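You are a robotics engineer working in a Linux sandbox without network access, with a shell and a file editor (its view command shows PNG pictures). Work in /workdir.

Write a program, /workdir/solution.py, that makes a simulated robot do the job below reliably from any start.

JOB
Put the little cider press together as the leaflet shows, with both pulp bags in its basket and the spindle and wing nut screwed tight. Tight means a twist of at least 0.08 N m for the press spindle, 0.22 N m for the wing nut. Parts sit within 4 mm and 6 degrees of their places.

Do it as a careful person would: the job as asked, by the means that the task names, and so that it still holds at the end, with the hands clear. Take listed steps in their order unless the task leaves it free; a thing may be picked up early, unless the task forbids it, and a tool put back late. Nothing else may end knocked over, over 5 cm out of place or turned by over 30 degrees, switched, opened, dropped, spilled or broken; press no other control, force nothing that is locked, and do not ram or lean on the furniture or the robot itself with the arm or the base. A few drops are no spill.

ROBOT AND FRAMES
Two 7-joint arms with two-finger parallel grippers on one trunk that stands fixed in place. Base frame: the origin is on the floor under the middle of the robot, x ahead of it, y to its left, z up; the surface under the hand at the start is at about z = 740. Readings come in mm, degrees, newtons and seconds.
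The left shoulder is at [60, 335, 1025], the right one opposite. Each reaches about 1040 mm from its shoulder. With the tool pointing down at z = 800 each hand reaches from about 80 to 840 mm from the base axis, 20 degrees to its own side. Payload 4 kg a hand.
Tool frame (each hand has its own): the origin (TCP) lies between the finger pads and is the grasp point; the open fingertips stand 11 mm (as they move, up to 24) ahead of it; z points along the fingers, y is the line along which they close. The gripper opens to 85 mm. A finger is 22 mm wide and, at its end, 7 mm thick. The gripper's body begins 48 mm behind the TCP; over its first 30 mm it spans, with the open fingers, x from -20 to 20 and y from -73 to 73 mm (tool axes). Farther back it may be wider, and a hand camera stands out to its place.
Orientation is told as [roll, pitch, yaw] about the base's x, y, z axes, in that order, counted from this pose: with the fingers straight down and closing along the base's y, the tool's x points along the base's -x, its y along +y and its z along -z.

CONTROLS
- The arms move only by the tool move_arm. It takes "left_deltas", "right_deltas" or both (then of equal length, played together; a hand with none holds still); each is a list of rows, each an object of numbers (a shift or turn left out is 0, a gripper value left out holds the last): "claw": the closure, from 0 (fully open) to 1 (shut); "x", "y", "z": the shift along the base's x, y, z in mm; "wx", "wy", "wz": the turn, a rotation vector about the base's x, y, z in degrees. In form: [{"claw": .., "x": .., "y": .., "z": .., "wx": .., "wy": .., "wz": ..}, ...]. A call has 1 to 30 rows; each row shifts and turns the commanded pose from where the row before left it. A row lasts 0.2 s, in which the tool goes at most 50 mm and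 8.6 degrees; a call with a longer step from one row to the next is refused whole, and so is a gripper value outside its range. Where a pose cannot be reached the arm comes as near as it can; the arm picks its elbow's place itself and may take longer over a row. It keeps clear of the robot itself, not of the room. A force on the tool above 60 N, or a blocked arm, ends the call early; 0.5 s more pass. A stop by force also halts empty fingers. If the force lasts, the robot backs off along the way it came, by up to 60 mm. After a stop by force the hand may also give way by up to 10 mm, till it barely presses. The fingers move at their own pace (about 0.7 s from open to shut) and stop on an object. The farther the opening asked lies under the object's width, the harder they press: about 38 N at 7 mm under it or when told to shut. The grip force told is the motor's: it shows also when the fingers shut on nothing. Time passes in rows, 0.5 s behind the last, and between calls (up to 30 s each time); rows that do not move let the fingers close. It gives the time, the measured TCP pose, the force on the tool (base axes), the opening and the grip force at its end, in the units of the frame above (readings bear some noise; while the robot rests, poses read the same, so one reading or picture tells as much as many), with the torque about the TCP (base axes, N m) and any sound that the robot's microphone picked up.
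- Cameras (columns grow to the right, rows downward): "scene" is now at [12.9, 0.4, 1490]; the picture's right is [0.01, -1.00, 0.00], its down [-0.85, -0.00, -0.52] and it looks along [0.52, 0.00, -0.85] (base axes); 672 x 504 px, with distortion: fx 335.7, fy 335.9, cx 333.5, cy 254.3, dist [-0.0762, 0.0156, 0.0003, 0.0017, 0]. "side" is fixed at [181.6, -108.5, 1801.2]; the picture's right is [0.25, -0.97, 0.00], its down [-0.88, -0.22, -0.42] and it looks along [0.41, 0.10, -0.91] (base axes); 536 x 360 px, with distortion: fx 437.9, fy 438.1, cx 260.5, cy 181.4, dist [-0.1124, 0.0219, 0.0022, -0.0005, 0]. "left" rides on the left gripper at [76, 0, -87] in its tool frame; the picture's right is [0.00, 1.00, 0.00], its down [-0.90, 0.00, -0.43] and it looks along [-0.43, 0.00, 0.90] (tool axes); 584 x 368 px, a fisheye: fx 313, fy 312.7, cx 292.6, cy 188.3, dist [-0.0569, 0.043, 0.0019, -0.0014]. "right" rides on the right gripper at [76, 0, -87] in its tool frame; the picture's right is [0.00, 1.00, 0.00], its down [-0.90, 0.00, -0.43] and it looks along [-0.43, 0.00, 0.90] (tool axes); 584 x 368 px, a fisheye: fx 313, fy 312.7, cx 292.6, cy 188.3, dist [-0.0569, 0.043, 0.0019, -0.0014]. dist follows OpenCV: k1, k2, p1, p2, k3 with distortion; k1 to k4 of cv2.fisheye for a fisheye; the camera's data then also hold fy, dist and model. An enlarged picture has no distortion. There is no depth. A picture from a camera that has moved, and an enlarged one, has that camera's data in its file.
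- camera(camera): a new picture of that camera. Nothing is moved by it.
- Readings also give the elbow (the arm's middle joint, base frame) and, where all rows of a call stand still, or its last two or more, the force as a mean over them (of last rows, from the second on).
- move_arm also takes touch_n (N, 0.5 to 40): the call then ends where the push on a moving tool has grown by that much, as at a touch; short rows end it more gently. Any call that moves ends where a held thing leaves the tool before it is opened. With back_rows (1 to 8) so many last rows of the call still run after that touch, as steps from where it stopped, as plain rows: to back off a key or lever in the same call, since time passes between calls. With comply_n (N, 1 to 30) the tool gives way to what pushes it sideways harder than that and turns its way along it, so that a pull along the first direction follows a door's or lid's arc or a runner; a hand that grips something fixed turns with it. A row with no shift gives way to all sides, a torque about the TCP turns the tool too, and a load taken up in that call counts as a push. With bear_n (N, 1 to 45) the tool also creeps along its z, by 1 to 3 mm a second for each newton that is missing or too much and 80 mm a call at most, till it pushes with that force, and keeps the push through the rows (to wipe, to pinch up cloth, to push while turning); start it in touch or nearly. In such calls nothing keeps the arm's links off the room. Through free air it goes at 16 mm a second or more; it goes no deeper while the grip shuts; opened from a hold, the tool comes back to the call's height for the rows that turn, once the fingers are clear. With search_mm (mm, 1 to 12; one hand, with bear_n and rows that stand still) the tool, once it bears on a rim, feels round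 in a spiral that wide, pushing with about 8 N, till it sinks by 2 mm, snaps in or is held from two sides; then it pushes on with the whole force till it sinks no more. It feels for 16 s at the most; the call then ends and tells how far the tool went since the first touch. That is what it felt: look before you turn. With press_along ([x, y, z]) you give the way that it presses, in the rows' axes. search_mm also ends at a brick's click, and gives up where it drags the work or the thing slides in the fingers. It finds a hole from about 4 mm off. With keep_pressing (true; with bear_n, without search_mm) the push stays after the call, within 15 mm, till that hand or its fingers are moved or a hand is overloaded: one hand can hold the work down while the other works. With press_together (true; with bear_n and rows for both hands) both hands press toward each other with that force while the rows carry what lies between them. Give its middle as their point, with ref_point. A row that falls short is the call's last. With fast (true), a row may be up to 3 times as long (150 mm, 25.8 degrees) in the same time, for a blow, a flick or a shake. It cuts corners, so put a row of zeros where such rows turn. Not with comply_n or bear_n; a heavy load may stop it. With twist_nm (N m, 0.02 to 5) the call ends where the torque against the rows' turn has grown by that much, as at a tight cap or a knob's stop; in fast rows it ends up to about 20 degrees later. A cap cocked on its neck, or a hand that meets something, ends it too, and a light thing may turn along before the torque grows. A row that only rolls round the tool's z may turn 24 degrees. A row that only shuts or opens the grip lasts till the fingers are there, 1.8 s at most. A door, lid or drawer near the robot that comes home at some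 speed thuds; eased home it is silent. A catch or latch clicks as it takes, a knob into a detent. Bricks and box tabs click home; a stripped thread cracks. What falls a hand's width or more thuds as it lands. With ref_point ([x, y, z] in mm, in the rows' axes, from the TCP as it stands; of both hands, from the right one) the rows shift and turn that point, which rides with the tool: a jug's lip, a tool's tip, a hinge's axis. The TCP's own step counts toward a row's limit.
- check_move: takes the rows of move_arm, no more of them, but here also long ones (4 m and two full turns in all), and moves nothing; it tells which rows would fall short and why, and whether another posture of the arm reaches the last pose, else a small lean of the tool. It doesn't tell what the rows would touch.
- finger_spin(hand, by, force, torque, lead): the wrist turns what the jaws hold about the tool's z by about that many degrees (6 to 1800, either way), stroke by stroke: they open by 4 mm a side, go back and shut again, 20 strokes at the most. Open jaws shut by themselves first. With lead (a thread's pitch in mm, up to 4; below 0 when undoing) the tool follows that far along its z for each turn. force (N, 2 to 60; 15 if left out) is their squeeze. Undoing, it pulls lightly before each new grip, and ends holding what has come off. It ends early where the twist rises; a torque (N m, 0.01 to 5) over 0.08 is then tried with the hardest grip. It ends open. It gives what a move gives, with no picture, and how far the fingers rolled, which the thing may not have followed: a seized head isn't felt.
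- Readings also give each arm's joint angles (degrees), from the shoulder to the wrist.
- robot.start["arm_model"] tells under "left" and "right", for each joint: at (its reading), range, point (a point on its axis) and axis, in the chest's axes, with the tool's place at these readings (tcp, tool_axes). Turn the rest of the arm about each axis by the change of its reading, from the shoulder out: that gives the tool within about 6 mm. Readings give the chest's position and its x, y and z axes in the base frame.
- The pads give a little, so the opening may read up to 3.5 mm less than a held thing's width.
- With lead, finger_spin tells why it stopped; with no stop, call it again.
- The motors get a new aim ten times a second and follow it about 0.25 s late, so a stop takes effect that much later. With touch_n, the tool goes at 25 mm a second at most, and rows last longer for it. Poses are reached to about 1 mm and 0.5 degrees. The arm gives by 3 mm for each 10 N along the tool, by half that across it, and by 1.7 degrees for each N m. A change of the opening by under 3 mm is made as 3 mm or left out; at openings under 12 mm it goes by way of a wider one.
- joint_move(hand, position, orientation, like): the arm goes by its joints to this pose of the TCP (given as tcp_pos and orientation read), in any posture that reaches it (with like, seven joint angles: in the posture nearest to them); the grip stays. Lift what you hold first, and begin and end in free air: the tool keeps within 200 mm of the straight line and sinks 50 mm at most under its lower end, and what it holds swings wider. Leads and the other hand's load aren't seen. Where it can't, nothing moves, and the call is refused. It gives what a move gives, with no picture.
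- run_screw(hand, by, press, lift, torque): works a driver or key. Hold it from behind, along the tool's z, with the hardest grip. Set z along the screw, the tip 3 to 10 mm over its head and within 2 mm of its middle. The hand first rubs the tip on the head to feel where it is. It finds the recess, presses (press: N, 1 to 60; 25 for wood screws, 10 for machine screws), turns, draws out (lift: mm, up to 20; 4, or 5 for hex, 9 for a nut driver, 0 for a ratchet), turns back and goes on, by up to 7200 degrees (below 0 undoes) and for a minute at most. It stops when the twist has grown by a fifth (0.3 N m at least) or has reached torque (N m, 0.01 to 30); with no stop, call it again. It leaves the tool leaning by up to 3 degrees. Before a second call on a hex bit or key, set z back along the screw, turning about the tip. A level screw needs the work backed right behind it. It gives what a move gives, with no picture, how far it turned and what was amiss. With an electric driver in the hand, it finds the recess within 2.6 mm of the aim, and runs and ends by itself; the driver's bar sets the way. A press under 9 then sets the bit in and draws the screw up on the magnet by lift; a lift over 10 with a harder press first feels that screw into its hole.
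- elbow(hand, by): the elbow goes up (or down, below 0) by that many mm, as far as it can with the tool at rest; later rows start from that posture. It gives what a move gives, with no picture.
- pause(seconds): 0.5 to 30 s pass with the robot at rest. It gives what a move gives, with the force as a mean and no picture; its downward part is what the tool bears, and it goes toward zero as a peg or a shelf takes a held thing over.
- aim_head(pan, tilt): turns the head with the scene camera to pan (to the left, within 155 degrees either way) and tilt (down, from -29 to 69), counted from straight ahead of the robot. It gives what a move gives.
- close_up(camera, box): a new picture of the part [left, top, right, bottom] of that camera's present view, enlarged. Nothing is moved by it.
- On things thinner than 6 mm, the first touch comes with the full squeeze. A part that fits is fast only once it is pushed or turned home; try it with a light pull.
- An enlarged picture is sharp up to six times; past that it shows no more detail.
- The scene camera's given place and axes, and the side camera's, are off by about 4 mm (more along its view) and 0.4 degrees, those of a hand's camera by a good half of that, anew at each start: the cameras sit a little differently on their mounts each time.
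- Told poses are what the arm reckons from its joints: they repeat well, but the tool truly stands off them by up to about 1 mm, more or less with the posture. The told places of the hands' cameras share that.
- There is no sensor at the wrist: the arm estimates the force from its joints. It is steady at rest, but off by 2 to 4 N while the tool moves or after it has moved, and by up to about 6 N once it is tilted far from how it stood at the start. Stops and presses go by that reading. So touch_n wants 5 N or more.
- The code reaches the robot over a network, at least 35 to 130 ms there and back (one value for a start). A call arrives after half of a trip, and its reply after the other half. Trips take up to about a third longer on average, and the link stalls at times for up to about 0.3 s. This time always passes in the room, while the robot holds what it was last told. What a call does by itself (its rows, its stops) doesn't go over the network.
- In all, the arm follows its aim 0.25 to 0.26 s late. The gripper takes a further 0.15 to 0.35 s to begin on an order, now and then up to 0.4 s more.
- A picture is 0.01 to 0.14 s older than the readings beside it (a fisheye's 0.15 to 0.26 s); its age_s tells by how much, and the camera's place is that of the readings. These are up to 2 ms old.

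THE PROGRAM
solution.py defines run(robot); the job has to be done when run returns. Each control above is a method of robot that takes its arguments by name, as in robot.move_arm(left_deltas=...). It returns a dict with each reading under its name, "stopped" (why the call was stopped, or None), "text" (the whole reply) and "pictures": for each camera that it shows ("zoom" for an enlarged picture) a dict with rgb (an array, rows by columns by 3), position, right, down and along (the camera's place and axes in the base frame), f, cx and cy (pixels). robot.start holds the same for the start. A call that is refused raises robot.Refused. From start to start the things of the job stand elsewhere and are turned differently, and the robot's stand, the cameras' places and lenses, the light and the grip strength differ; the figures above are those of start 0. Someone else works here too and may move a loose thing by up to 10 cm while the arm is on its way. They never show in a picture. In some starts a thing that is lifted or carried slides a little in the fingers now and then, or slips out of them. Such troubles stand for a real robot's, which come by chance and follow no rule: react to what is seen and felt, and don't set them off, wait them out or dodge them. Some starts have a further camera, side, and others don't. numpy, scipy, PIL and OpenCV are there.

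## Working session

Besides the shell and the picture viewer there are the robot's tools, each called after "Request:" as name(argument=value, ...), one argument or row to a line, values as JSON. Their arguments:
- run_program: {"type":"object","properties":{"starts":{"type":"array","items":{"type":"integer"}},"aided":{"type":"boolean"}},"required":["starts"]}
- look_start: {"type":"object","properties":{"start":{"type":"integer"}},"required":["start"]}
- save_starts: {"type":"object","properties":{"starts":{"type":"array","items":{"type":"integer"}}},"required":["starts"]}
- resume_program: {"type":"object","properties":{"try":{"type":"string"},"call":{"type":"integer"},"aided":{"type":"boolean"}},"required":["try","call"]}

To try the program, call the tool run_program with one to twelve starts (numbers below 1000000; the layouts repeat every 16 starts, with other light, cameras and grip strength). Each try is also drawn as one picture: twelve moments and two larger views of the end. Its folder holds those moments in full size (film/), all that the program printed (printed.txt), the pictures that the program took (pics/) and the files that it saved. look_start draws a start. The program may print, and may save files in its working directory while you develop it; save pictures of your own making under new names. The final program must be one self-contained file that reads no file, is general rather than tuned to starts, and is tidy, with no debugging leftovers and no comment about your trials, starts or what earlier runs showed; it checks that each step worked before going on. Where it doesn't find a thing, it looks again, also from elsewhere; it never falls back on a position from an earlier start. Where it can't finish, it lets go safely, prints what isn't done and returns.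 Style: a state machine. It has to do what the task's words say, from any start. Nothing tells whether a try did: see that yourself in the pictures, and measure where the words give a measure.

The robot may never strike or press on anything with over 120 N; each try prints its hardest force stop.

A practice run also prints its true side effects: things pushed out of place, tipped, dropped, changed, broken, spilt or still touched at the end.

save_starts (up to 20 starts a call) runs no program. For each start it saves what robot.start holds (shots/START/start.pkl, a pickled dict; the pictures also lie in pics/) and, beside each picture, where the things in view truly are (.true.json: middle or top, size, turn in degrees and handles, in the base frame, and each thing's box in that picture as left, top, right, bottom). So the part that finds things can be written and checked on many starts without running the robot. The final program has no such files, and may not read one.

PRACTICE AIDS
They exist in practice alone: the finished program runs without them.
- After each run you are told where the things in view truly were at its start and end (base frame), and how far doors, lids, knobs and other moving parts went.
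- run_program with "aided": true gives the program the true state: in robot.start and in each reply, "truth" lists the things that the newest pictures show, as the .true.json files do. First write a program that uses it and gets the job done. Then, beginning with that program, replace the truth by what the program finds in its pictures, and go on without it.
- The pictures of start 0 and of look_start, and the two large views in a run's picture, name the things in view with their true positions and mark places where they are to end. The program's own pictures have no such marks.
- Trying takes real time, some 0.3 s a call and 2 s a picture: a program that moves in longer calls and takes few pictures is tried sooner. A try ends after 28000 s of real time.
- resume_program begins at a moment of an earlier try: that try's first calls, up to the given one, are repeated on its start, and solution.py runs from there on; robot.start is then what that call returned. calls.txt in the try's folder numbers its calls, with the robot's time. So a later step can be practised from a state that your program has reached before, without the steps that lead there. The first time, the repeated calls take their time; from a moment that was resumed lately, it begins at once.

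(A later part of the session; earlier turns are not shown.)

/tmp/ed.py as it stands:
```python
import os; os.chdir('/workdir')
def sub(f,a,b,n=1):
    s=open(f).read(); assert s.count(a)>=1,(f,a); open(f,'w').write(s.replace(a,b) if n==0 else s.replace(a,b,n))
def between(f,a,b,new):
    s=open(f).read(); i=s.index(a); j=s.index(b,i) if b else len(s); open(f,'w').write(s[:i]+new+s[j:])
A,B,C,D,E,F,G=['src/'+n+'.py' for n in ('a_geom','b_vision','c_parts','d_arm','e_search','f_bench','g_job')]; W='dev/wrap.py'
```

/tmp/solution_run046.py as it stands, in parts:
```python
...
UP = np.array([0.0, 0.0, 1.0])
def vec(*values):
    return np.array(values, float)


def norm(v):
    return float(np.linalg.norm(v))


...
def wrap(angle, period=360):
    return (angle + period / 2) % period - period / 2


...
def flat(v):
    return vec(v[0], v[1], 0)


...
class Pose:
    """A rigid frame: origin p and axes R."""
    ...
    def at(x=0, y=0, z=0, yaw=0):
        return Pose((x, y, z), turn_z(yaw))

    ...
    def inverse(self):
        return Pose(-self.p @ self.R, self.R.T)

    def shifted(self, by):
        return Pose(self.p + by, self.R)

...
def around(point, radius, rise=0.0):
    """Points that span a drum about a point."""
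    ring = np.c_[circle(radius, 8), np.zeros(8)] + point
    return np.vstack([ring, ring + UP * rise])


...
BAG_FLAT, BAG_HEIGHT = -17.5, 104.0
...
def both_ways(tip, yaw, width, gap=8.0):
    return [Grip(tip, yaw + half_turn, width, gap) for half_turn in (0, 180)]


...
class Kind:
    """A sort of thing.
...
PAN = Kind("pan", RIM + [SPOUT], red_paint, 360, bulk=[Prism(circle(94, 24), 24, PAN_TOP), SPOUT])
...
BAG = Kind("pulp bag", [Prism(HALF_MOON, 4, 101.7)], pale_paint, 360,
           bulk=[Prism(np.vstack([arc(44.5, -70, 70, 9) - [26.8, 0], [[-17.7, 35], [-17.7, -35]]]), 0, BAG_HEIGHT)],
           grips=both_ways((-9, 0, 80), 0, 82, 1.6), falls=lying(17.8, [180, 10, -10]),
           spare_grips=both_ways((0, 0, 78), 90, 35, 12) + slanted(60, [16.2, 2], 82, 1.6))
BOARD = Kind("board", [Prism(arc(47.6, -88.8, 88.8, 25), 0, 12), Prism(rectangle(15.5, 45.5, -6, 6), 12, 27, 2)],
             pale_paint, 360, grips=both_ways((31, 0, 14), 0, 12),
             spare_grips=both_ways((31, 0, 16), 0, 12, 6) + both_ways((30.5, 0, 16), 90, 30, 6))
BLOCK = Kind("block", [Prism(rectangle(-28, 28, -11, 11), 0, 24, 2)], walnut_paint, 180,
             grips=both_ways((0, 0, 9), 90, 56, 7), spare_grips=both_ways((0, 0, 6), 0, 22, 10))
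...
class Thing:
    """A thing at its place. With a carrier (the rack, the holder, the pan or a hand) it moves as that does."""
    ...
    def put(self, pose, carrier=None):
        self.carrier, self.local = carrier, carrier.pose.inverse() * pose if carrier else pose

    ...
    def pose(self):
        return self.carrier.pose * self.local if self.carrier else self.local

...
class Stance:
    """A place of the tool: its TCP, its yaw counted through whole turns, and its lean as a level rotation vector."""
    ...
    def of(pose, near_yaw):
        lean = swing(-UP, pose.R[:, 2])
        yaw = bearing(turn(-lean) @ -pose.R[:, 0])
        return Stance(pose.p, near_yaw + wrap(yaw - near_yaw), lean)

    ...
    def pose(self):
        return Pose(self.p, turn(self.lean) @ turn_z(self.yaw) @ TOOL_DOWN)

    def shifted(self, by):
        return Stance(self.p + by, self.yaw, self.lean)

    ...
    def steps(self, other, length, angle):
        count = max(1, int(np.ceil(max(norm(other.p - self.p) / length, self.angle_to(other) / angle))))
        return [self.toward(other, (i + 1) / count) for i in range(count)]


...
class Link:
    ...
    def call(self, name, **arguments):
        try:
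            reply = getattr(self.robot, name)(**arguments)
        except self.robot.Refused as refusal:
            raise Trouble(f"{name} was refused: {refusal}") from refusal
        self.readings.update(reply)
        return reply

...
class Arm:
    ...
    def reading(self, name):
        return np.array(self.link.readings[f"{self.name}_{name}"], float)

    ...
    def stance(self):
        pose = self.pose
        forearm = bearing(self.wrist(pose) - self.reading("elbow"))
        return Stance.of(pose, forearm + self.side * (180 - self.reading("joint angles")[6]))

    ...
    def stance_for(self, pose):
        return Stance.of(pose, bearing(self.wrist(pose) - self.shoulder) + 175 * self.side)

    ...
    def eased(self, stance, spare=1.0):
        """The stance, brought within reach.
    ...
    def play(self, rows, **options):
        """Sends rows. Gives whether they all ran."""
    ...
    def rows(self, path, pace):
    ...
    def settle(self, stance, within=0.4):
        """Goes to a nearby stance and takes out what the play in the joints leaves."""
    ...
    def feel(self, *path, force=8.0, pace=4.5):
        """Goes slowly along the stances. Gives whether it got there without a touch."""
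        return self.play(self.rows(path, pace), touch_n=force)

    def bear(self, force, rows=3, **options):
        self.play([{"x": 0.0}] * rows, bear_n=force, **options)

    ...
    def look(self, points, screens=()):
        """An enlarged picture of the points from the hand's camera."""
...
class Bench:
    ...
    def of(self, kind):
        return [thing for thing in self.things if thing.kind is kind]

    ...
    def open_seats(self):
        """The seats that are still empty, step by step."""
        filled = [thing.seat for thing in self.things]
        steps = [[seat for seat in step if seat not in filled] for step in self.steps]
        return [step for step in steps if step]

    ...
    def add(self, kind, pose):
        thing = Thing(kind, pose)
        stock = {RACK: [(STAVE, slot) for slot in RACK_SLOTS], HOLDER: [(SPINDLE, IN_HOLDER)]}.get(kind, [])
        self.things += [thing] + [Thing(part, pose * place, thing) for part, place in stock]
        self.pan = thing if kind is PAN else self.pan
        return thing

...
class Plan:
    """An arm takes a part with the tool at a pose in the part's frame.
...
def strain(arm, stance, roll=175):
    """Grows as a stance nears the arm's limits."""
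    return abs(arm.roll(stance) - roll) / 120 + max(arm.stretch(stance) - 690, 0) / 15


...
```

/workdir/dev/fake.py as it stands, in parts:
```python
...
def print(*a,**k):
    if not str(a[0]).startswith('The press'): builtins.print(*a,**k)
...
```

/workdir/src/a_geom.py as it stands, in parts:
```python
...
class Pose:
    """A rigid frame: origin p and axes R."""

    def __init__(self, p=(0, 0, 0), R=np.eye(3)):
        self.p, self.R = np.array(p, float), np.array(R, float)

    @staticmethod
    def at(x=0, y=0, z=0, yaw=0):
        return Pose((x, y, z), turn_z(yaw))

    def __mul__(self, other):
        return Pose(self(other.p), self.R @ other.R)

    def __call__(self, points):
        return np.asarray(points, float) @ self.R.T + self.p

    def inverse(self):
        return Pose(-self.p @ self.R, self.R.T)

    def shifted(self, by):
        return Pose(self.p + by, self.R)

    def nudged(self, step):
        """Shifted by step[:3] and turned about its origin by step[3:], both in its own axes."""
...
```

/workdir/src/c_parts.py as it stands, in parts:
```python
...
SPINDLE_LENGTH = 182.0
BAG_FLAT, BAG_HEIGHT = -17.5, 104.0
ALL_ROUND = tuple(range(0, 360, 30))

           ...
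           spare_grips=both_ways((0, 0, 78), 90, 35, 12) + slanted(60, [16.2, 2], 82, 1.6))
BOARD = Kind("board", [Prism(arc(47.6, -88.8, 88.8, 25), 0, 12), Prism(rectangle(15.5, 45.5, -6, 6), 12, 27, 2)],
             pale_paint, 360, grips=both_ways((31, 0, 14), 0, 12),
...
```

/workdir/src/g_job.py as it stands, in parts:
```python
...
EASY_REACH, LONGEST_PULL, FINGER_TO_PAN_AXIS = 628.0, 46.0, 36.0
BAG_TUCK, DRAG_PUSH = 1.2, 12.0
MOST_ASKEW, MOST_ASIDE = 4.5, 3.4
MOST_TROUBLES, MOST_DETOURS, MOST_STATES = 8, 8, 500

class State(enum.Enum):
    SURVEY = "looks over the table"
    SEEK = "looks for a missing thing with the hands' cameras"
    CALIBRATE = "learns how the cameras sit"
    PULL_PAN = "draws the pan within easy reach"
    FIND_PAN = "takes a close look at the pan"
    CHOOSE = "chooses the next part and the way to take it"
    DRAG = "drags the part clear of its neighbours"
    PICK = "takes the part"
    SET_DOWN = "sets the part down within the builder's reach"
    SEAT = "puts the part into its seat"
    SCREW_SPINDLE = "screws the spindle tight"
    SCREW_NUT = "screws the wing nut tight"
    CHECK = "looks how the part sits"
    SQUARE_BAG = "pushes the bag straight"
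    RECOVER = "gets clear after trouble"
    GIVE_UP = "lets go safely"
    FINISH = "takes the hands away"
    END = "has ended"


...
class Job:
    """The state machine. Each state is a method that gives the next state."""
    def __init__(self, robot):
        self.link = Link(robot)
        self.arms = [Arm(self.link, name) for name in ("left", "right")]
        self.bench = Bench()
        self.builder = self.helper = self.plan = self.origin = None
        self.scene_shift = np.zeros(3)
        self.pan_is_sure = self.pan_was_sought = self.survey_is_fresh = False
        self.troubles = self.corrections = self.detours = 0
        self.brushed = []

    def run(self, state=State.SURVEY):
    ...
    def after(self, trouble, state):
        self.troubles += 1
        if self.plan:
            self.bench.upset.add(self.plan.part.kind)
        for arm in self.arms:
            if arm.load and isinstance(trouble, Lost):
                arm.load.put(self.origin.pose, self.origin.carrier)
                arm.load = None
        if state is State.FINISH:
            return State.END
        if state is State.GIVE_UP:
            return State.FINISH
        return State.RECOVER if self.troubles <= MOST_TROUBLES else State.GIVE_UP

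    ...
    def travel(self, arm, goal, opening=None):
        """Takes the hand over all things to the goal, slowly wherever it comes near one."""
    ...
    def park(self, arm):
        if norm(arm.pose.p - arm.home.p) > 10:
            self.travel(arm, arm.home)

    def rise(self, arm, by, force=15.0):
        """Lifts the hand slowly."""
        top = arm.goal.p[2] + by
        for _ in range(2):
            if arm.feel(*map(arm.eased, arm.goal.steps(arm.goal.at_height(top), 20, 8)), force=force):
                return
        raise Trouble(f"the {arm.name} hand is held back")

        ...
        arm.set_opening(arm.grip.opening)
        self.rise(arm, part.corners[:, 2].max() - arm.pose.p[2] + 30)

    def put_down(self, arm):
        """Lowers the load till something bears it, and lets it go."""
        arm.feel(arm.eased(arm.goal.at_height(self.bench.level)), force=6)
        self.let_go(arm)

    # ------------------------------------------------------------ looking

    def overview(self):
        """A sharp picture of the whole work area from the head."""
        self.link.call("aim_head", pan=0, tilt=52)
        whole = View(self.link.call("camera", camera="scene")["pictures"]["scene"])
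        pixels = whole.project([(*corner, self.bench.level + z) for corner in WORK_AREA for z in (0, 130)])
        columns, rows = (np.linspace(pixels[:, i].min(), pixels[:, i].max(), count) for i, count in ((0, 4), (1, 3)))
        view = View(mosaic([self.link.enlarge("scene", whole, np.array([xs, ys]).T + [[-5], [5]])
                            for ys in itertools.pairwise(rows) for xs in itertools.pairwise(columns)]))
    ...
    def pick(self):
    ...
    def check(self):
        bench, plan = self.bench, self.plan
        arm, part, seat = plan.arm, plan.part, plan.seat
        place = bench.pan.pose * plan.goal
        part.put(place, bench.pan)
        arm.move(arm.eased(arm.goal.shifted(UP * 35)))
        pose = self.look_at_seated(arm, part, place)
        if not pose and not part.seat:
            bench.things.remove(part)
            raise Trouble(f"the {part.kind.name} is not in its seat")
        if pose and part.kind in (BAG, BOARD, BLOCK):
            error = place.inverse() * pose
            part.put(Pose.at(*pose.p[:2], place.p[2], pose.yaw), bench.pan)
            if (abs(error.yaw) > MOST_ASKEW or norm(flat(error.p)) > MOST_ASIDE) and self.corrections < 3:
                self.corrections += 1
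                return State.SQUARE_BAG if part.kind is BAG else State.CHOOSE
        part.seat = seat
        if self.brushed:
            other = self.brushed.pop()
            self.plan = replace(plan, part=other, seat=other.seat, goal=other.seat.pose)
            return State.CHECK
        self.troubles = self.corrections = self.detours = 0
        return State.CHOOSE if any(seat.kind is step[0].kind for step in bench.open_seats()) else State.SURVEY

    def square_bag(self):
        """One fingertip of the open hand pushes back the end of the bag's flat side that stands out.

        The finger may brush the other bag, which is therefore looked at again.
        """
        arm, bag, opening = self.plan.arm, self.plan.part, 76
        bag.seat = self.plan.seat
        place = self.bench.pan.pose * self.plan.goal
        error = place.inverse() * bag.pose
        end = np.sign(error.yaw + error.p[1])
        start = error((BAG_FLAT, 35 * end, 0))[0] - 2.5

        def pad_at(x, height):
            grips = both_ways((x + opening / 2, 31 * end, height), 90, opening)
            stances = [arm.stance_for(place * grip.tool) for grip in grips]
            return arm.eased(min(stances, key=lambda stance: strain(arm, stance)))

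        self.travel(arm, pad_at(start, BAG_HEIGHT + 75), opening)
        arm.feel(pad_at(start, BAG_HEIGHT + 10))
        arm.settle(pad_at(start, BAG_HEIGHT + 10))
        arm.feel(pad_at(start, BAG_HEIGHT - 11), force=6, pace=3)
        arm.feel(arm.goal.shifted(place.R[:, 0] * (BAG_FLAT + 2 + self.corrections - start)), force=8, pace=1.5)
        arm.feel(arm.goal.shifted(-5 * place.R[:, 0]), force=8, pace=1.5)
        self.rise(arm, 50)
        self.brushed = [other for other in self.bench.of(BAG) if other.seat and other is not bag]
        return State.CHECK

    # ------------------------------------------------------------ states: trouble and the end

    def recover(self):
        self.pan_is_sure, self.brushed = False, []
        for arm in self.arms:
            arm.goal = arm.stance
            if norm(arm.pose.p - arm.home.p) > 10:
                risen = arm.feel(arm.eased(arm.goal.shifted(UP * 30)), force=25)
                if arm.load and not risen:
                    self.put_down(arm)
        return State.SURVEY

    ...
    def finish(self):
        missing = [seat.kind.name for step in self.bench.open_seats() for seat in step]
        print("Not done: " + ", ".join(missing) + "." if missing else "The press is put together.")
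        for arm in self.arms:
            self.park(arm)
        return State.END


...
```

```bash
cd /workdir; cp -r src /tmp/src_bak14; cat > /tmp/e1.py <<'EOF'
exec(open('/tmp/ed.py').read())
sub(C,"BAG_FLAT, BAG_HEIGHT = -17.5, 104.0\n","BAG_HEIGHT = 104.0\n")
sub(C,"BOARD = Kind(","ON_BAG = both_ways((-5, 0, BAG_HEIGHT), 0, 48, 0)\nBOARD = Kind(")
sub(G,"BAG_TUCK, DRAG_PUSH = 1.2, 12.0\nMOST_ASKEW, MOST_ASIDE = 4.5, 3.4\nMOST_TROUBLES, MOST_DETOURS, MOST_STATES = 8, 8, 500",
      "BAG_TUCK, DRAG_PUSH = 1.2, 12.0\nGOOD_FIT, ALLOWED_FIT = (3.4, 4.5), (4.0, 6.0)\nMOST_TROUBLES, MOST_CORRECTIONS, MOST_DETOURS, MOST_STATES = 8, 4, 8, 500")
sub(G,'SQUARE_BAG = "pushes the bag straight"','SQUARE_BAG = "draws the bag straight"')
sub(G,"        self.brushed = []\n","        self.askew = []\n")
sub(G,"        self.pan_is_sure, self.brushed = False, []\n","        self.pan_is_sure = False\n")
between(G,"        if pose and part.kind in (BAG, BOARD, BLOCK):","        self.troubles = self.corrections = self.detours = 0\n        return State.CHOOSE if",
'''        if pose and part.kind in (BAG, BOARD, BLOCK):
            error = place.inverse() * pose
            misfit = vec(norm(flat(error.p)), abs(error.yaw))
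            part.put(Pose.at(*pose.p[:2], place.p[2], pose.yaw), bench.pan)
            if any(misfit > GOOD_FIT) and self.corrections < MOST_CORRECTIONS:
                self.corrections += 1
                return State.SQUARE_BAG if part.kind is BAG else State.CHOOSE
            if any(misfit > ALLOWED_FIT):
                self.askew.append(part)
        part.seat = seat
''')
between(G,"    def square_bag(self):","    # ------------------------------------------------------------ states: trouble",
'''    def square_bag(self):
        """Both fingertips of the open hand bear on the bag's top and draw it to its place."""
        arm, bag = self.plan.arm, self.plan.part
        bag.seat = self.plan.seat
        place = self.bench.pan.pose * self.plan.goal
        grip = min(ON_BAG, key=lambda grip: strain(arm, arm.stance_for(place * grip.tool)))
        start, end = (arm.eased(arm.stance_for(pose * grip.tool)) for pose in (bag.pose, place))
        self.travel(arm, arm.eased(start.shifted(UP * 75)), grip.opening)
        arm.feel(start.shifted(UP * 8))
        arm.settle(start.shifted(UP * 8))
        arm.feel(start.shifted(-UP * 3), force=6, pace=2)
        self.draw_along(arm, start, end)
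        self.rise(arm, 50)
        return State.CHECK

''')
sub(G,'''    # ------------------------------------------------------------ looking
''','''    @staticmethod
    def draw_along(arm, start, end):
        """Bears on what lies under the fingertips while the hand moves as from one stance to another."""
        arm.bear(DRAG_PUSH, press_along=[0, 0, -1])
        goal = Stance(arm.goal.p + end.p - start.p, arm.goal.yaw + end.yaw - start.yaw, arm.goal.lean)
        path = arm.goal.steps(goal, 2, 2)
        arm.play(arm.rows(path, 6) + [{"x": 0.0}] * 2, bear_n=DRAG_PUSH, press_along=[0, 0, -1])

    # ------------------------------------------------------------ looking
''')
between(G,"        missing = [seat.kind.name","        for arm in self.arms:\n            self.park(arm)\n        return State.END",
'''        faults = [f"a {seat.kind.name} is missing" for step in self.bench.open_seats() for seat in step]
        faults += [f"a {part.kind.name} does not sit true" for part in self.askew]
        print("Not done: " + ", ".join(faults) + "." if faults else "The press is put together.")
''')
EOF
python3 /tmp/e1.py
cat > /tmp/x138.py <<'EOF'

# ---- experiment
def _truth(link, tag):
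    r = link.call("camera", camera="scene")
    out = []
    for t in r.get("truth", []):
        if "bag" in t["name"]:
            c = np.array(t.get("centre", t.get("middle")), float)
            l = TRUE_PAN.inverse()(c)
            out.append("%s u%.1f v%.1f z%.1f yaw%.1f tilt%s" % (t["name"], *l, wrap(t.get("yaw", 0) - TRUE_PAN.yaw, 180), t.get("tilt")))
        if "pan" in t["name"]:
            out.append("pan %s %s" % (t.get("centre"), t.get("yaw")))
    print("  TRUTH", tag, " | ".join(out))
TRUE_PAN = Pose.at(482.1, 163, 740, 78.8)
def build(robot):
    st = dict(robot.start); st.update(robot.pause(seconds=0.5)); pics = {}
    for c in ("left", "right"): pics.update(robot.camera(camera=c)["pictures"])
    st["pictures"] = pics
    class RB:
        start = st; Refused = robot.Refused
        def __getattr__(s, n): return getattr(robot, n)
    job = Job(RB()); b = job.bench
    job.builder, job.helper = job.arms; job.pan_is_sure = True
    arm = job.builder; arm.mount = np.array([2.455, -0.1, -6.328, 0.099, -0.006, -0.003])
    pan = Pose.at(483.2, 162.8, 740, 79.0); b.add(PAN, pan)
    for step in b.steps[:4]:
        for seat in step:
            t = Thing(seat.kind, pan * seat.pose, b.pan); t.seat = seat; b.things.append(t)
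    arm.look(around(pan.p + UP * 140, 60))
    return job
def select(job, k):
    bag = job.bench.of(BAG)[k]; seat = job.bench.steps[3][k]
    job.plan = Plan(job.builder, bag, BAG.grips[0], BAG.grips[0].tool, seat.pose, seat); job.corrections = 0
def loop(job, most=5):
    for _ in range(most):
        state = job.check()
        e = job.plan.goal.inverse() * job.plan.part.local
        print("seen", np.round(e.p[:2], 1), round(e.yaw, 1), state.name, "t", job.link.readings["t"])
        if state is not State.SQUARE_BAG: break
        job.square_bag(); _truth(job.link, "after squaring")
_da = Job.draw_along
def _traced(arm, start, end):
    print("   touch z", round(arm.pose.p[2] - start.p[2], 1), "F", arm.reading("wrist_force"), "move", np.round(end.p - start.p, 1), round(end.yaw - start.yaw, 1), "lean", np.round(start.lean, 1))
    _da(arm, start, end)
    print("   end off", np.round(arm.pose.p - end.p, 1), round(arm.stance.yaw - end.yaw, 1), "F", arm.reading("wrist_force"), "T", arm.reading("wrist_torque"), arm.link.readings["stopped"])
    _truth(arm.link, "pressed")
Job.draw_along = staticmethod(_traced)
def run(robot):
    job = build(robot); arm = job.builder
    _truth(job.link, "start")
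    select(job, 0); arm.goal = arm.goal.shifted(-UP * 0)
    loop(job)
    raise RuntimeError("end of experiment")
EOF
cat src/[a-z]_*.py > /tmp/new.py; cat /tmp/new.py /tmp/x138.py > /tmp/exp.py; sed -n 1,60p dev/fake.py; cat /tmp/lint.py | head -30
```

```text
"""Kinematic stand-in: checks the planner on the 16 layouts."""
exec(open('/workdir/dev/vis.py').read())
import time,builtins
def print(*a,**k):
    if not str(a[0]).startswith('The press'): builtins.print(*a,**k)
EXTRA={0:((666,169),(537,-332),(858,-354)),1:((618,327),(663,-168),(446,-276)),2:((715,219),(753,-228),(490,-100)),3:((621,275),(687,33),(457,-155)),5:((558,311),(632,-194),(330,-100)),6:((664,313),(745,-251),(605,-238)),7:((670,222),(600,-130),(561,-256)),9:((670,218),(588,-106),(446,-38)),10:((623,316),(539,1),(615,-259)),11:((725,364),(704,-140),(736,-5)),14:((716,203),(839,-357),(586,-330)),15:((674,315),(761,-85),(757,-233)),
 4:((570,300),(680,-200),(480,-220)),8:((667,266),(650,-380),(640,-60)),12:((610,350),(560,-300),(400,-200)),13:((660,230),(600,-350),(720,-80))}
class Fake:
    class Refused(Exception): pass
    def __init__(s,st):
        s.start=st; s.r=dict(st); s.t=0; s.calls=0
    def move_arm(s,left_deltas=None,right_deltas=None,**o):
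        h='left' if left_deltas else 'right'; rows=left_deltas or right_deltas; r=s.r; s.calls+=1
        assert 1<=len(rows)<=30
        p=np.array(r[h+'_tcp_pos'],float); R=Rotation.from_euler('xyz',r[h+'_orientation'],degrees=True).as_matrix(); stop=None
        for row in rows:
            d=vec(*[row.get(k,0) for k in 'xyz']); w=vec(*[row.get(k,0) for k in ('wx','wy','wz')])
            assert norm(d)<=50 and norm(w)<=8.6,row
            p=p+d; R=turn(w)@R; s.t+=max(.2,norm(d)/25*('touch_n' in o))
            if 'claw' in row:
                op=float(np.interp(row['claw'],[0,.25,.5,.7,.85,1],[85.2,64.3,42.4,25.2,12.4,0])); s.t+=.8
                r[h+'_opening']=op if op>1 or not J.plan or not J.plan.grip else J.plan.grip.width
            if 'touch_n' in o and J.floor(h,p,R): stop='touch'; break
        if 'twist_nm' in o: stop='torque twist'; p[2]-=17*('bear_n' in o)
        s.t+=.6
        r[h+'_tcp_pos']=p; r[h+'_orientation']=Rotation.from_matrix(R).as_euler('xyz',degrees=True)
        A=J.arms[h=='right']; pose=Pose(p,R@TOOL_DOWN); w=A.wrist(pose); r[h+'_elbow']=(w+A.shoulder)/2+UP*200
        ja=list(r[h+'_joint angles']); ja[6]=180-A.roll(A.stance_for(pose)); r[h+'_joint angles']=ja
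        return dict(r,stopped=stop)
    def finger_spin(s,**o): return dict(s.r,stopped='twist')
class J2(Job):
    def floor(s,h,p,R):
        A=s.arms[h=='right']; pose=Pose(p,R@TOOL_DOWN)
        if not A.load: return s.st in('calibrate','pull_pan') and pose(vec(0,0,24))[2]<776
        foot=(pose*A.load.local).p
        if s.st=='seat' and A.load.kind is not BAG:
            sp=s.bench.pan.pose(s.plan.goal.p); return norm(flat(foot-sp))<15 and foot[2]<sp[2]+s.plan.seat.release+3*(norm(flat(foot-sp))>6)
        return s.st=='set_down' and foot[2]<740
    def survey(s):
        for a in s.arms: s.park(a)
        return s.onward()
    def pan_sightings(s,arm,vp):
        ok=[bool(s.look_from_above(arm,s.bench.pan.pose(vec(0,0,54)),125,d,r)) for d,r in vp]
        if sum(ok)<.6*len(ok): raise Trouble('views %s %s'%(arm.name,ok))
    def calibrate(s):
        s.pan_sightings(s.arms[0],[(260,(40,70)),(180,(110,130)),(250,(180,200)),(180,(250,230)),(230,(320,290))])
        s.touch_pan_floor(s.arms[0],s.bench.pan.pose.p,bearing(s.bench.pan.pose.p-s.arms[0].shoulder)+175); s.rise(s.arms[0],30)
        s.pan_sightings(s.arms[1],[(270,(30,60)),(200,(100,70)),(240,(190,150))]); s.builder,s.helper=s.arms; s.pan_is_sure=True; return State.PULL_PAN
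    def sight(s,*a): pass
    def look_at_load(s,*a,**k): pass
    def look_at_pan(s,*a): pass
class V:
    screens=[]
    def clutter(s,sp,r): return np.zeros(len(sp))
Arm.look=lambda s,*a: V()
match_pan=lambda v,sh,p,*a:(p,1.)
match_seated=lambda v,k,p,a:(p*Pose.at(yaw=-8*(k is BAG and J.corrections==0 and RUNS%3==0)),1.)
fit=lambda v,sh,p,*a,**k:(p,1.)
def layout(n):
    T=truth(n); c=np.mean([p.p for k,p in T if k=='stave'],0)
import ast,re,glob,collections
src=''.join(open(f).read() for f in sorted(glob.glob('/workdir/src/[a-z]_*.py'))); t=ast.parse(src)
words=collections.Counter(re.findall(r'[A-Za-z_]\w*',re.sub(r'""".*?"""','',src,flags=re.S)))
defs=set()
for n in ast.walk(t):
    if isinstance(n,(ast.FunctionDef,ast.ClassDef)): defs.add(n.name)
    if isinstance(n,ast.Name) and isinstance(n.ctx,ast.Store): defs.add(n.id)
    if isinstance(n,ast.Attribute) and isinstance(n.ctx,ast.Store): defs.add(n.attr)
    if isinstance(n,ast.alias): defs.add(n.asname or n.name)
print('once:',sorted(d for d in defs if words[d]<2))
loads={n.attr for n in ast.walk(t) if isinstance(n,ast.Attribute) and isinstance(n.ctx,ast.Load)}
print('attrs never read:',{n.attr for n in ast.walk(t) if isinstance(n,ast.Attribute) and isinstance(n.ctx,ast.Store)}-loads)
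for f in ast.walk(t):
    if isinstance(f,ast.FunctionDef):
        st={n.id for n in ast.walk(f) if isinstance(n,ast.Name) and isinstance(n.ctx,ast.Store)}|{a.arg for a in f.args.args}
        ld={n.id for n in ast.walk(f) if isinstance(n,ast.Name) and isinstance(n.ctx,ast.Load)}
        if st-ld-{'_','self'}: print('unused in',f.name,st-ld-{'_','self'})
for f in sorted(glob.glob('/workdir/src/[a-z]_*.py')):
    for i,l in enumerate(open(f)):
        if len(l.rstrip('\n'))>120: print(f[13:],i+1,l.rstrip())
```

```bash
cd /workdir; cat > /tmp/e2.py <<'EOF'
exec(open('/tmp/ed.py').read())
sub(G,'''        path = arm.goal.steps(goal, 2, 2)
        arm.play(arm.rows(path, 6) + [{"x": 0.0}] * 2, bear_n=DRAG_PUSH, press_along=[0, 0, -1])
''','''        rows = arm.rows(arm.goal.steps(goal, 6, 2), 7)
        arm.play(rows + [{"x": 0.0}] * 2, bear_n=DRAG_PUSH, press_along=[0, 0, -1])
''')
sub(G,'''        arm.bear(DRAG_PUSH, press_along=[0, 0, -1])
        arm.play(arm.rows([arm.goal.shifted(shift)], 6), bear_n=DRAG_PUSH, press_along=[0, 0, -1])
''','''        self.draw_along(arm, plan.pick, plan.pick.shifted(shift))
''')
EOF
python3 /tmp/e2.py; python3 /tmp/lint.py; cat src/[a-z]_*.py > /tmp/new.py; cat /tmp/new.py /tmp/x138.py > /tmp/exp.py; timeout 200 python3 dev/fake.py 0 3 6 9 2>&1 | tail -12; python3 -c "exec(open('/tmp/exp.py').read()); print('ok')"
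```

```text
once: ['__call__', '__mul__', '__post_init__', 'calibrate', 'check', 'choose', 'drag', 'find_pan', 'finish', 'give_up', 'pull_pan', 'recover', 'screw_nut', 'screw_spindle', 'seek', 'set_down', 'square_bag']
attrs never read: set()
unused in red_paint {'light'}
unused in wood_paint {'light'}
unused in pale_paint {'light'}
unused in walnut_paint {'light'}
unused in brass_paint {'light'}
unused in iron_paint {'red'}
0 ok 932s cpu 13 p bag:r>(520,-180)L0 p bag:l>(680,60)L10 board:r>(481,-208)L0 block:r>(520,-180)L0 block:r>(520,-180)L2 asher:r>(480,-200)L15 g nut:r>(500,-200)L0
3 ok 907s cpu 11 p bag:r>(600,-100)L0 p bag:r>(620,-60)L8 board:r>(552,-79)L0 board:r>(581,-152)L0 block:r>(560,-140)L0 block:r>(560,-140)L0
6 ok 866s cpu 10 p bag:r>(460,-220)L0 p bag:l>(680,400)L10 asher:r>(540,-160)L0 g nut:r>(600,-100)L0
9 ok 884s cpu 10 p bag:r>(460,120)L0 p bag:r>(460,80)L10 board:r>(480,-116)L0 block:r>(520,-180)L0 block:r>(520,-180)L0
ok
```

```bash
cd /workdir; cp /tmp/exp.py solution.py; tail -3 solution.py
```

```text
    select(job, 0); arm.goal = arm.goal.shifted(-UP * 0)
    loop(job)
    raise RuntimeError("end of experiment")
```

Request:
resume_program(
  try="046_start138",
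  call=416,
  aided=true,
)

```text
start 138: the program crashed; ended at 900 s after 78 calls; force stops 0; side effects: none; picture: runs/047_start138/film.png
truly, at the start (base frame, mm): cider press pan middle [494.0, 161.0, 767.0], turned 79.0 degrees; oak stave middle [416.0, 485.0, 805.0], turned -90.0 degrees; oak stave middle [416.0, 435.0, 805.0], turned -90.0 degrees; oak stave middle [416.0, 385.0, 805.0], turned -90.0 degrees; oak stave middle [416.0, 335.0, 805.0], turned -90.0 degrees; oak stave middle [471.0, 485.0, 805.0], turned -90.0 degrees; oak stave middle [471.0, 435.0, 805.0], turned -90.0 degrees; oak stave middle [471.0, 385.0, 805.0], turned -90.0 degrees; oak stave middle [471.0, 335.0, 805.0], turned -90.0 degrees; basket hoop middle [655.0, 489.0, 749.0], turned -127.0 degrees; pulp bag middle [687.0, 25.0, 792.0], turned 6.0 degrees; half round board middle [573.0, -92.0, 753.0], turned 43.0 degrees; pressing block middle [447.0, -205.0, 752.0], turned 74.0 degrees; pulp bag middle [335.0, -112.0, 792.0], turned 158.0 degrees; half round board middle [728.0, -145.0, 753.0], turned -160.0 degrees; pressing block middle [432.0, -44.0, 752.0], turned 2.0 degrees
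truly, at the end (base frame, mm): cider press pan middle [494.0, 161.0, 767.0], turned 79.0 degrees; oak stave middle [528.0, 133.0, 835.0], turned -124.0 degrees; oak stave middle [428.0, 152.0, 835.0], turned -79.0 degrees; oak stave middle [471.0, 217.0, 835.0], turned -169.0 degrees; oak stave middle [493.0, 109.0, 835.0], turned -169.0 degrees; oak stave middle [537.0, 174.0, 835.0], turned -79.0 degrees; oak stave middle [436.0, 193.0, 835.0], turned -124.0 degrees; oak stave middle [452.0, 117.0, 835.0], turned -33.0 degrees; oak stave middle [513.0, 209.0, 835.0], turned -34.0 degrees; basket hoop middle [482.0, 164.0, 888.0], turned -143.0 degrees; pulp bag middle [490.0, 188.0, 828.0], turned 76.0 degrees; half round board middle [573.0, -92.0, 753.0], turned 43.0 degrees; pressing block middle [447.0, -205.0, 752.0], turned 74.0 degrees; pulp bag middle [476.0, 138.0, 828.0], turned -102.0 degrees; half round board middle [728.0, -145.0, 753.0], turned -160.0 degrees; pressing block middle [432.0, -44.0, 752.0], turned 2.0 degrees
  TRUTH start pan [494.0, 161.0, 767.0] 79.0 | pulp bag u27.4 v-4.7 z88.0 yaw-10.8 tilt0 | pulp bag u-25.7 v1.1 z88.0 yaw-0.8 tilt0
seen [-0.8 -6.1] -10.9 SQUARE_BAG t 797.4
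   touch z 0.4 F [-0.1  0.   2.7] move [-4.9  1.6  0. ] 10.9 lean [ 0. -0.  0.]
   end off [ 2.2 -1.8 -0. ] -0.5 F [ 2.6 -1.8 11.2] T [ 0.05  0.04 -0.1 ] None
  TRUTH pressed pan [494.0, 161.0, 767.0] 79.0 | pulp bag u25.9 v-7.0 z88.0 yaw-7.8 tilt0 | pulp bag u-25.7 v1.1 z88.0 yaw-0.8 tilt0
  TRUTH after squaring pan [494.0, 161.0, 767.0] 79.0 | pulp bag u25.9 v-7.0 z88.0 yaw-7.8 tilt0 | pulp bag u-25.7 v1.1 z88.0 yaw-0.8 tilt0
seen [-1.8 -8.3] -7.7 SQUARE_BAG t 826.1
   touch z 0.3 F [-0.4 -0.6  3. ] move [-7.2  3.2  0. ] 7.7 lean [ 0. -0.  0.]
   end off [ 3.3 -0.8 -0.2] 0.0 F [ 4.6 -1.8 11.6] T [ 0.1  0.2 -0.1] None
  TRUTH pressed pan [494.0, 161.0, 767.0] 79.0 | pulp bag u26.4 v-4.9 z88.0 yaw-4.8 tilt0 | pulp bag u-25.7 v1.1 z88.0 yaw-0.8 tilt0
  TRUTH after squaring pan [494.0, 161.0, 767.0] 79.0 | pulp bag u26.4 v-4.9 z88.0 yaw-4.8 tilt0 | pulp bag u-25.7 v1.1 z88.0 yaw-0.8 tilt0
seen [-1.5 -5.7] -5.2 SQUARE_BAG t 852.1
   touch z 0.7 F [0.8 0.1 1.5] move [-4.9  2.4  0. ] 5.2 lean [ 0. -0.  0.]
   end off [ 1.9 -1.2 -0.1] -0.4 F [ 1.8 -0.7 10.8] T [ 0.    0.19 -0.06] None
  TRUTH pressed pan [494.0, 161.0, 767.0] 79.0 | pulp bag u26.4 v-4.9 z88.0 yaw-3.8 tilt0 | pulp bag u-25.7 v1.1 z88.0 yaw-0.8 tilt0
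  TRUTH after squaring pan [494.0, 161.0, 767.0] 79.0 | pulp bag u26.4 v-4.9 z88.0 yaw-3.8 tilt0 | pulp bag u-25.7 v1.1 z88.0 yaw-0.8 tilt0
seen [-1.7 -5.8] -4.4 SQUARE_BAG t 873.9
   touch z 0.5 F [0.4 0.1 4.1] move [-5.   2.7  0. ] 4.4 lean [ 0. -0.  0.]
   end off [ 2.4 -1.7 -0.3] -0.4 F [ 4.  -0.2 10.1] T [-0.05  0.32 -0.07] None
  TRUTH pressed pan [494.0, 161.0, 767.0] 79.0 | pulp bag u26.1 v-2.9 z88.0 yaw-2.8 tilt0 | pulp bag u-25.7 v1.1 z88.0 yaw-0.8 tilt0
  TRUTH after squaring pan [494.0, 161.0, 767.0] 79.0 | pulp bag u26.1 v-2.9 z88.0 yaw-2.8 tilt0 | pulp bag u-25.7 v1.1 z88.0 yaw-0.8 tilt0
seen [-1.5 -4.4] -2.7 SURVEY t 899.4
Traceback (most recent call last):
  File "solution.py", line 2161, in run
    raise RuntimeError("end of experiment")
RuntimeError: end of experiment
```

```bash
cd /workdir; cat > /tmp/x138b.py <<'EOF'
def true_bag(link, k):
    r = link.call("camera", camera="left")
    if not any("bag" in t["name"] for t in r.get("truth", [])): r = link.call("camera", camera="scene")
    side = TRUE_PAN * Pose.at(yaw=180 * k)
    for t in r["truth"]:
        if "bag" in t["name"]:
            l = side.inverse()(np.array(t["centre"], float))
            if l[0] > 0 and norm(l[:2]) < 60: return vec(l[0] - 27, l[1], wrap(t["yaw"] - TRUE_PAN.yaw, 180))
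    return None
def press(job, k, e, push, dv, dyaw, x=-5, back=0):
    arm = job.builder; place = job.bench.pan.pose * job.bench.steps[3][k].pose
    grip = min(both_ways((x, 0, BAG_HEIGHT), 0, 48, 0), key=lambda grip: strain(arm, arm.stance_for(place * grip.tool)))
    start = arm.eased(arm.stance_for(place * Pose.at(0, e[1], 0, e[2]) * grip.tool))
    if arm.pose.p[2] > start.p[2] + 30 or abs(arm.opening - 48) > 3: job.travel(arm, arm.eased(start.shifted(UP * 75)), 48)
    arm.feel(start.shifted(UP * 6)); arm.settle(start.shifted(UP * 6), 0.8)
    arm.feel(start.shifted(-UP * 3), force=6, pace=2)
    arm.bear(push, press_along=[0, 0, -1])
    goal = Stance(arm.goal.p + place.R[:, 1] * dv, arm.goal.yaw + dyaw, arm.goal.lean)
    arm.play(arm.rows(arm.goal.steps(goal, 2, 2), 7) + [{"x": 0.0}] * 2, bear_n=push, press_along=[0, 0, -1])
    F = place.R.T @ arm.reading("wrist_force"); T = place.R.T @ arm.reading("wrist_torque"); off = place.R.T @ (arm.pose.p - goal.p)
    job.rise(arm, 12)
    n = true_bag(job.link, k)
    print("N%d x%d dv%+.0f dyaw%+.0f:" % (push, x, dv, dyaw), np.round(e, 1), "->", np.round(n, 1), "change", np.round(n - e, 1), "F", np.round(F, 1), "T", np.round(T, 2), "off", np.round(off, 1), job.link.readings["t"])
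    return n
def run(robot):
    job = build(robot)
    e = true_bag(job.link, 0)
    for push, dv, dyaw, x in ((12, 11, 0, -5), (12, 0, 12, -5), (25, -8, -8, -5), (25, 9, 0, -5), (25, 0, 10, -5), (25, -9, -14, -1), (12, 10, 18, -1), (6, -8, -14, -5)):
        e = press(job, 0, e, push, dv, dyaw, x)
    raise RuntimeError("end of experiment")
EOF
cat /tmp/new.py /tmp/x138.py /tmp/x138b.py > solution.py; python3 -c "exec(open('solution.py').read()); print('ok')"
```

```text
ok
```

Request:
resume_program(
  try="046_start138",
  call=416,
  aided=true,
)

```text
start 138: the program crashed; ended at 878 s after 69 calls; force stops 0; side effects: none; picture: runs/048_start138/film.png
truly, at the start (base frame, mm): cider press pan middle [494.0, 161.0, 767.0], turned 79.0 degrees; oak stave middle [416.0, 485.0, 805.0], turned -90.0 degrees; oak stave middle [416.0, 435.0, 805.0], turned -90.0 degrees; oak stave middle [416.0, 385.0, 805.0], turned -90.0 degrees; oak stave middle [416.0, 335.0, 805.0], turned -90.0 degrees; oak stave middle [471.0, 485.0, 805.0], turned -90.0 degrees; oak stave middle [471.0, 435.0, 805.0], turned -90.0 degrees; oak stave middle [471.0, 385.0, 805.0], turned -90.0 degrees; oak stave middle [471.0, 335.0, 805.0], turned -90.0 degrees; basket hoop middle [655.0, 489.0, 749.0], turned -127.0 degrees; pulp bag middle [687.0, 25.0, 792.0], turned 6.0 degrees; half round board middle [573.0, -92.0, 753.0], turned 43.0 degrees; pressing block middle [447.0, -205.0, 752.0], turned 74.0 degrees; pulp bag middle [335.0, -112.0, 792.0], turned 158.0 degrees; half round board middle [728.0, -145.0, 753.0], turned -160.0 degrees; pressing block middle [432.0, -44.0, 752.0], turned 2.0 degrees
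truly, at the end (base frame, mm): cider press pan middle [494.0, 161.0, 767.0], turned 79.0 degrees; oak stave middle [528.0, 133.0, 835.0], turned -124.0 degrees; oak stave middle [428.0, 152.0, 835.0], turned -79.0 degrees; oak stave middle [471.0, 217.0, 835.0], turned -168.0 degrees; oak stave middle [493.0, 109.0, 835.0], turned -169.0 degrees; oak stave middle [537.0, 174.0, 835.0], turned -79.0 degrees; oak stave middle [436.0, 193.0, 835.0], turned -124.0 degrees; oak stave middle [452.0, 117.0, 835.0], turned -34.0 degrees; oak stave middle [513.0, 209.0, 835.0], turned -34.0 degrees; basket hoop middle [483.0, 163.0, 888.0], turned -144.0 degrees; pulp bag middle [494.0, 190.0, 828.0], turned 68.0 degrees; half round board middle [573.0, -92.0, 753.0], turned 43.0 degrees; pressing block middle [447.0, -205.0, 752.0], turned 74.0 degrees; pulp bag middle [476.0, 138.0, 828.0], turned -102.0 degrees; half round board middle [728.0, -145.0, 753.0], turned -160.0 degrees; pressing block middle [432.0, -44.0, 752.0], turned 2.0 degrees
N12 x-5 dv+11 dyaw+0: [  0.4  -4.7 -10.8] -> [  0.2  -3.7 -10.8] change [-0.2  1.   0. ] F [ 0.7 -7.2 11.3] T [ 0.04 -0.    0.08] off [-0.6 -5.5  0.2] 815.6
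N12 x-5 dv+0 dyaw+12: [  0.2  -3.7 -10.8] -> [-0.7 -3.9 -2.8] change [-1.  -0.2  8. ] F [ 1.2  1.  12.4] T [ 0.21 -0.1  -0.02] off [ 0.2 -0.4  0. ] 823.1
N25 x-5 dv-8 dyaw-8: [-0.7 -3.9 -2.8] -> [ 0.8 -6.6 -8.8] change [ 1.6 -2.7 -6. ] F [ 2.6 12.6 25.9] T [ 0.36 -0.19  0.39] off [ 0.8  4.7 -0.6] 831.9
N25 x-5 dv+9 dyaw+0: [ 0.8 -6.6 -8.8] -> [ 0.8 -6.6 -8.8] change [0. 0. 0.] F [ 1.9 -5.  25.4] T [ 0.28 -0.02  0.02] off [-0.1 -5.9 -0.1] 841.3
N25 x-5 dv+0 dyaw+10: [ 0.8 -6.6 -8.8] -> [-2.5 -5.2 -3.8] change [-3.3  1.4  5. ] F [ 2.2  3.4 24.7] T [ 0.35  0.11 -0.2 ] off [-0.5  0.4 -0.1] 851.1
N25 x-1 dv-9 dyaw-14: [-2.5 -5.2 -3.8] -> [  1.   -7.6 -12.8] change [ 3.5 -2.4 -9. ] F [ 0.9  9.6 25.6] T [ 0.51 -0.11  0.29] off [ 0.3  3.4 -0.5] 860.2
N12 x-1 dv+10 dyaw+18: [  1.   -7.6 -12.8] -> [-0.6 -4.9 -4.8] change [-1.6  2.7  8. ] F [ 0.3 -3.1 12.2] T [ 0.15 -0.06 -0.14] off [-0.9 -2.9 -0.5] 870.0
N6 x-5 dv-8 dyaw-14: [-0.6 -4.9 -4.8] -> [  1.8  -6.4 -10.8] change [ 2.4 -1.6 -6. ] F [0.9 2.3 6. ] T [0.04 0.15 0.2 ] off [0.1 0.6 0. ] 878.4
Traceback (most recent call last):
  File "solution.py", line 2191, in run
    raise RuntimeError("end of experiment")
RuntimeError: end of experiment
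```

```bash
cd /workdir; cat > /tmp/x138c.py <<'EOF'
def wiggle(job, k, e, to, push, gain, swings, last):
    arm = job.builder; place = job.bench.pan.pose * job.bench.steps[3][k].pose
    grip = min(both_ways((-5, 0, BAG_HEIGHT), 0, 48, 0), key=lambda grip: strain(arm, arm.stance_for(place * grip.tool)))
    start = arm.eased(arm.stance_for(place * Pose.at(0, e[1], 0, e[2]) * grip.tool))
    end = arm.eased(arm.stance_for(place * Pose.at(0, to[0], 0, to[1]) * grip.tool))
    if arm.pose.p[2] > start.p[2] + 30 or abs(arm.opening - 48) > 3 or norm(flat(arm.pose.p - start.p)) > 15: job.travel(arm, arm.eased(start.shifted(UP * 75)), 48)
    arm.feel(start.shifted(UP * 6)); arm.settle(start.shifted(UP * 6), 0.8)
    arm.feel(start.shifted(-UP * 3), force=6, pace=2)
    arm.bear(push, press_along=[0, 0, -1])
    sign = np.sign(end.yaw - start.yaw) or 1
    path = [Stance(arm.goal.p + gain * (end.p - start.p), arm.goal.yaw + end.yaw - start.yaw + sign * a, arm.goal.lean) for a in swings + (last,) for _ in range(2)]
    rows = arm.rows(path, 6)
    arm.play(rows, bear_n=push, press_along=[0, 0, -1])
    F = place.R.T @ arm.reading("wrist_force"); T = place.R.T @ arm.reading("wrist_torque"); off = place.R.T @ (arm.pose.p - path[-1].p)
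    job.rise(arm, 12)
    n = true_bag(job.link, k)
    print("bag%d N%d g%.1f %s rows %d:" % (k, push, gain, swings, len(rows)), np.round(e, 1), "to", to, "->", np.round(n, 1), "F", np.round(F, 1), "T", np.round(T, 2), "off", np.round(off, 1), job.link.readings["t"])
    return n
def run(robot):
    job = build(robot)
    e = true_bag(job.link, 0)
    S = (8, -8, 8, -8)
    for to, push, gain, swings, last in (((0, 0), 12, 1.3, S, 4), ((5, 9), 12, 1.3, S, 4), ((0, 0), 12, 1.3, S, 4), ((-5, -3), 12, 1.6, S, 4), ((0, 0), 12, 1.6, S, 4), ((-5, -10), 20, 1.3, S, 4), ((0, 0), 20, 1.3, S, 4), ((4, 0), 20, 1.6, S, 4), ((0, 0), 8, 1.6, S, 4)):
        e = wiggle(job, 0, e, to, push, gain, swings, last)
    print("other", true_bag(job.link, 1))
    raise RuntimeError("end of experiment")
EOF
cat /tmp/new.py /tmp/x138.py /tmp/x138b.py /tmp/x138c.py > solution.py; python3 -c "exec(open('solution.py').read()); print('ok')"
```

```text
ok
```

Request:
resume_program(
  try="046_start138",
  call=416,
  aided=true,
)

```text
start 138: the program crashed; ended at 901 s after 78 calls; force stops 0; side effects: none; picture: runs/049_start138/film.png
truly, at the start (base frame, mm): cider press pan middle [494.0, 161.0, 767.0], turned 79.0 degrees; oak stave middle [416.0, 485.0, 805.0], turned -90.0 degrees; oak stave middle [416.0, 435.0, 805.0], turned -90.0 degrees; oak stave middle [416.0, 385.0, 805.0], turned -90.0 degrees; oak stave middle [416.0, 335.0, 805.0], turned -90.0 degrees; oak stave middle [471.0, 485.0, 805.0], turned -90.0 degrees; oak stave middle [471.0, 435.0, 805.0], turned -90.0 degrees; oak stave middle [471.0, 385.0, 805.0], turned -90.0 degrees; oak stave middle [471.0, 335.0, 805.0], turned -90.0 degrees; basket hoop middle [655.0, 489.0, 749.0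], turned -127.0 degrees; pulp bag middle [687.0, 25.0, 792.0], turned 6.0 degrees; half round board middle [573.0, -92.0, 753.0], turned 43.0 degrees; pressing block middle [447.0, -205.0, 752.0], turned 74.0 degrees; pulp bag middle [335.0, -112.0, 792.0], turned 158.0 degrees; half round board middle [728.0, -145.0, 753.0], turned -160.0 degrees; pressing block middle [432.0, -44.0, 752.0], turned 2.0 degrees
truly, at the end (base frame, mm): cider press pan middle [494.0, 161.0, 767.0], turned 79.0 degrees; oak stave middle [528.0, 133.0, 835.0], turned -124.0 degrees; oak stave middle [428.0, 152.0, 835.0], turned -79.0 degrees; oak stave middle [471.0, 217.0, 835.0], turned -169.0 degrees; oak stave middle [493.0, 110.0, 835.0], turned -169.0 degrees; oak stave middle [536.0, 174.0, 835.0], turned -79.0 degrees; oak stave middle [435.0, 194.0, 835.0], turned -124.0 degrees; oak stave middle [452.0, 117.0, 835.0], turned -34.0 degrees; oak stave middle [513.0, 209.0, 835.0], turned -34.0 degrees; basket hoop middle [481.0, 164.0, 888.0], turned -143.0 degrees; pulp bag middle [488.0, 190.0, 828.0], turned 81.0 degrees; half round board middle [573.0, -92.0, 753.0], turned 43.0 degrees; pressing block middle [447.0, -205.0, 752.0], turned 74.0 degrees; pulp bag middle [476.0, 138.0, 828.0], turned -102.0 degrees; half round board middle [728.0, -145.0, 753.0], turned -160.0 degrees; pressing block middle [432.0, -44.0, 752.0], turned 2.0 degrees
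bag0 N12 g1.3 (8, -8, 8, -8) rows 16: [  0.4  -4.7 -10.8] to (0, 0) -> [ 0.8 -1.5 -0.8] F [ 1.7 -0.2 11.7] T [0.06 0.07 0.01] off [ 1.  -1.3  0.2] 816.5
bag0 N12 g1.3 (8, -8, 8, -8) rows 16: [ 0.8 -1.5 -0.8] to (5, 9) -> [-0.2 -1.7 -0.8] F [ 0.8 -1.2 11.3] T [ 0.33 -0.05 -0.01] off [ 0.1 -0.9 -0.5] 828.3
bag0 N12 g1.3 (8, -8, 8, -8) rows 15: [-0.2 -1.7 -0.8] to (0, 0) -> [-2.1 -2.1  0.2] F [ 0.6  0.4 11.9] T [ 0.07  0.13 -0.12] off [-0.8 -1.1  0. ] 838.0
bag0 N12 g1.6 (8, -8, 8, -8) rows 15: [-2.1 -2.1  0.2] to (-5, -3) -> [ -3.3  -6.4 -15.8] F [ 0.3  0.2 12.8] T [0.07 0.13 0.18] off [-1.5 -1.3 -0.2] 847.6
bag0 N12 g1.6 (8, -8, 8, -8) rows 16: [ -3.3  -6.4 -15.8] to (0, 0) -> [-1.7 -4.1 -4.8] F [-0.7 -1.5 10.6] T [-0.03  0.14 -0.05] off [-1.1 -1.6 -0.2] 857.6
bag0 N20 g1.3 (8, -8, 8, -8) rows 15: [-1.7 -4.1 -4.8] to (-5, -10) -> [ -3.9  -8.6 -17.8] F [-0.2 -0.6 20.2] T [-0.01  0.1   0.42] off [-0.8 -1.9 -0.4] 869.4
bag0 N20 g1.3 (8, -8, 8, -8) rows 17: [ -3.9  -8.6 -17.8] to (0, 0) -> [ -3.3  -6.4 -10.8] F [-1.2 -0.3 20.6] T [-0.06 -0.06 -0.12] off [-1.9 -2.7 -0.5] 879.8
bag0 N20 g1.6 (8, -8, 8, -8) rows 16: [ -3.3  -6.4 -10.8] to (4, 0) -> [ 0.6 -0.5 -1.8] F [ 2.5 -0.3 21. ] T [ 0.04 -0.21 -0.29] off [ 0.5 -2.4 -0.7] 890.9
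bag0 N8 g1.6 (8, -8, 8, -8) rows 15: [ 0.6 -0.5 -1.8] to (0, 0) -> [ 0.6 -0.5  2.2] F [-0.2 -0.1  8.3] T [0.15 0.06 0.18] off [ 0.4 -0.   0.3] 900.4
other [-1.29129157 -1.12796767 -0.8       ]
Traceback (most recent call last):
  File "solution.py", line 2217, in run
    raise RuntimeError("end of experiment")
RuntimeError: end of experiment
```

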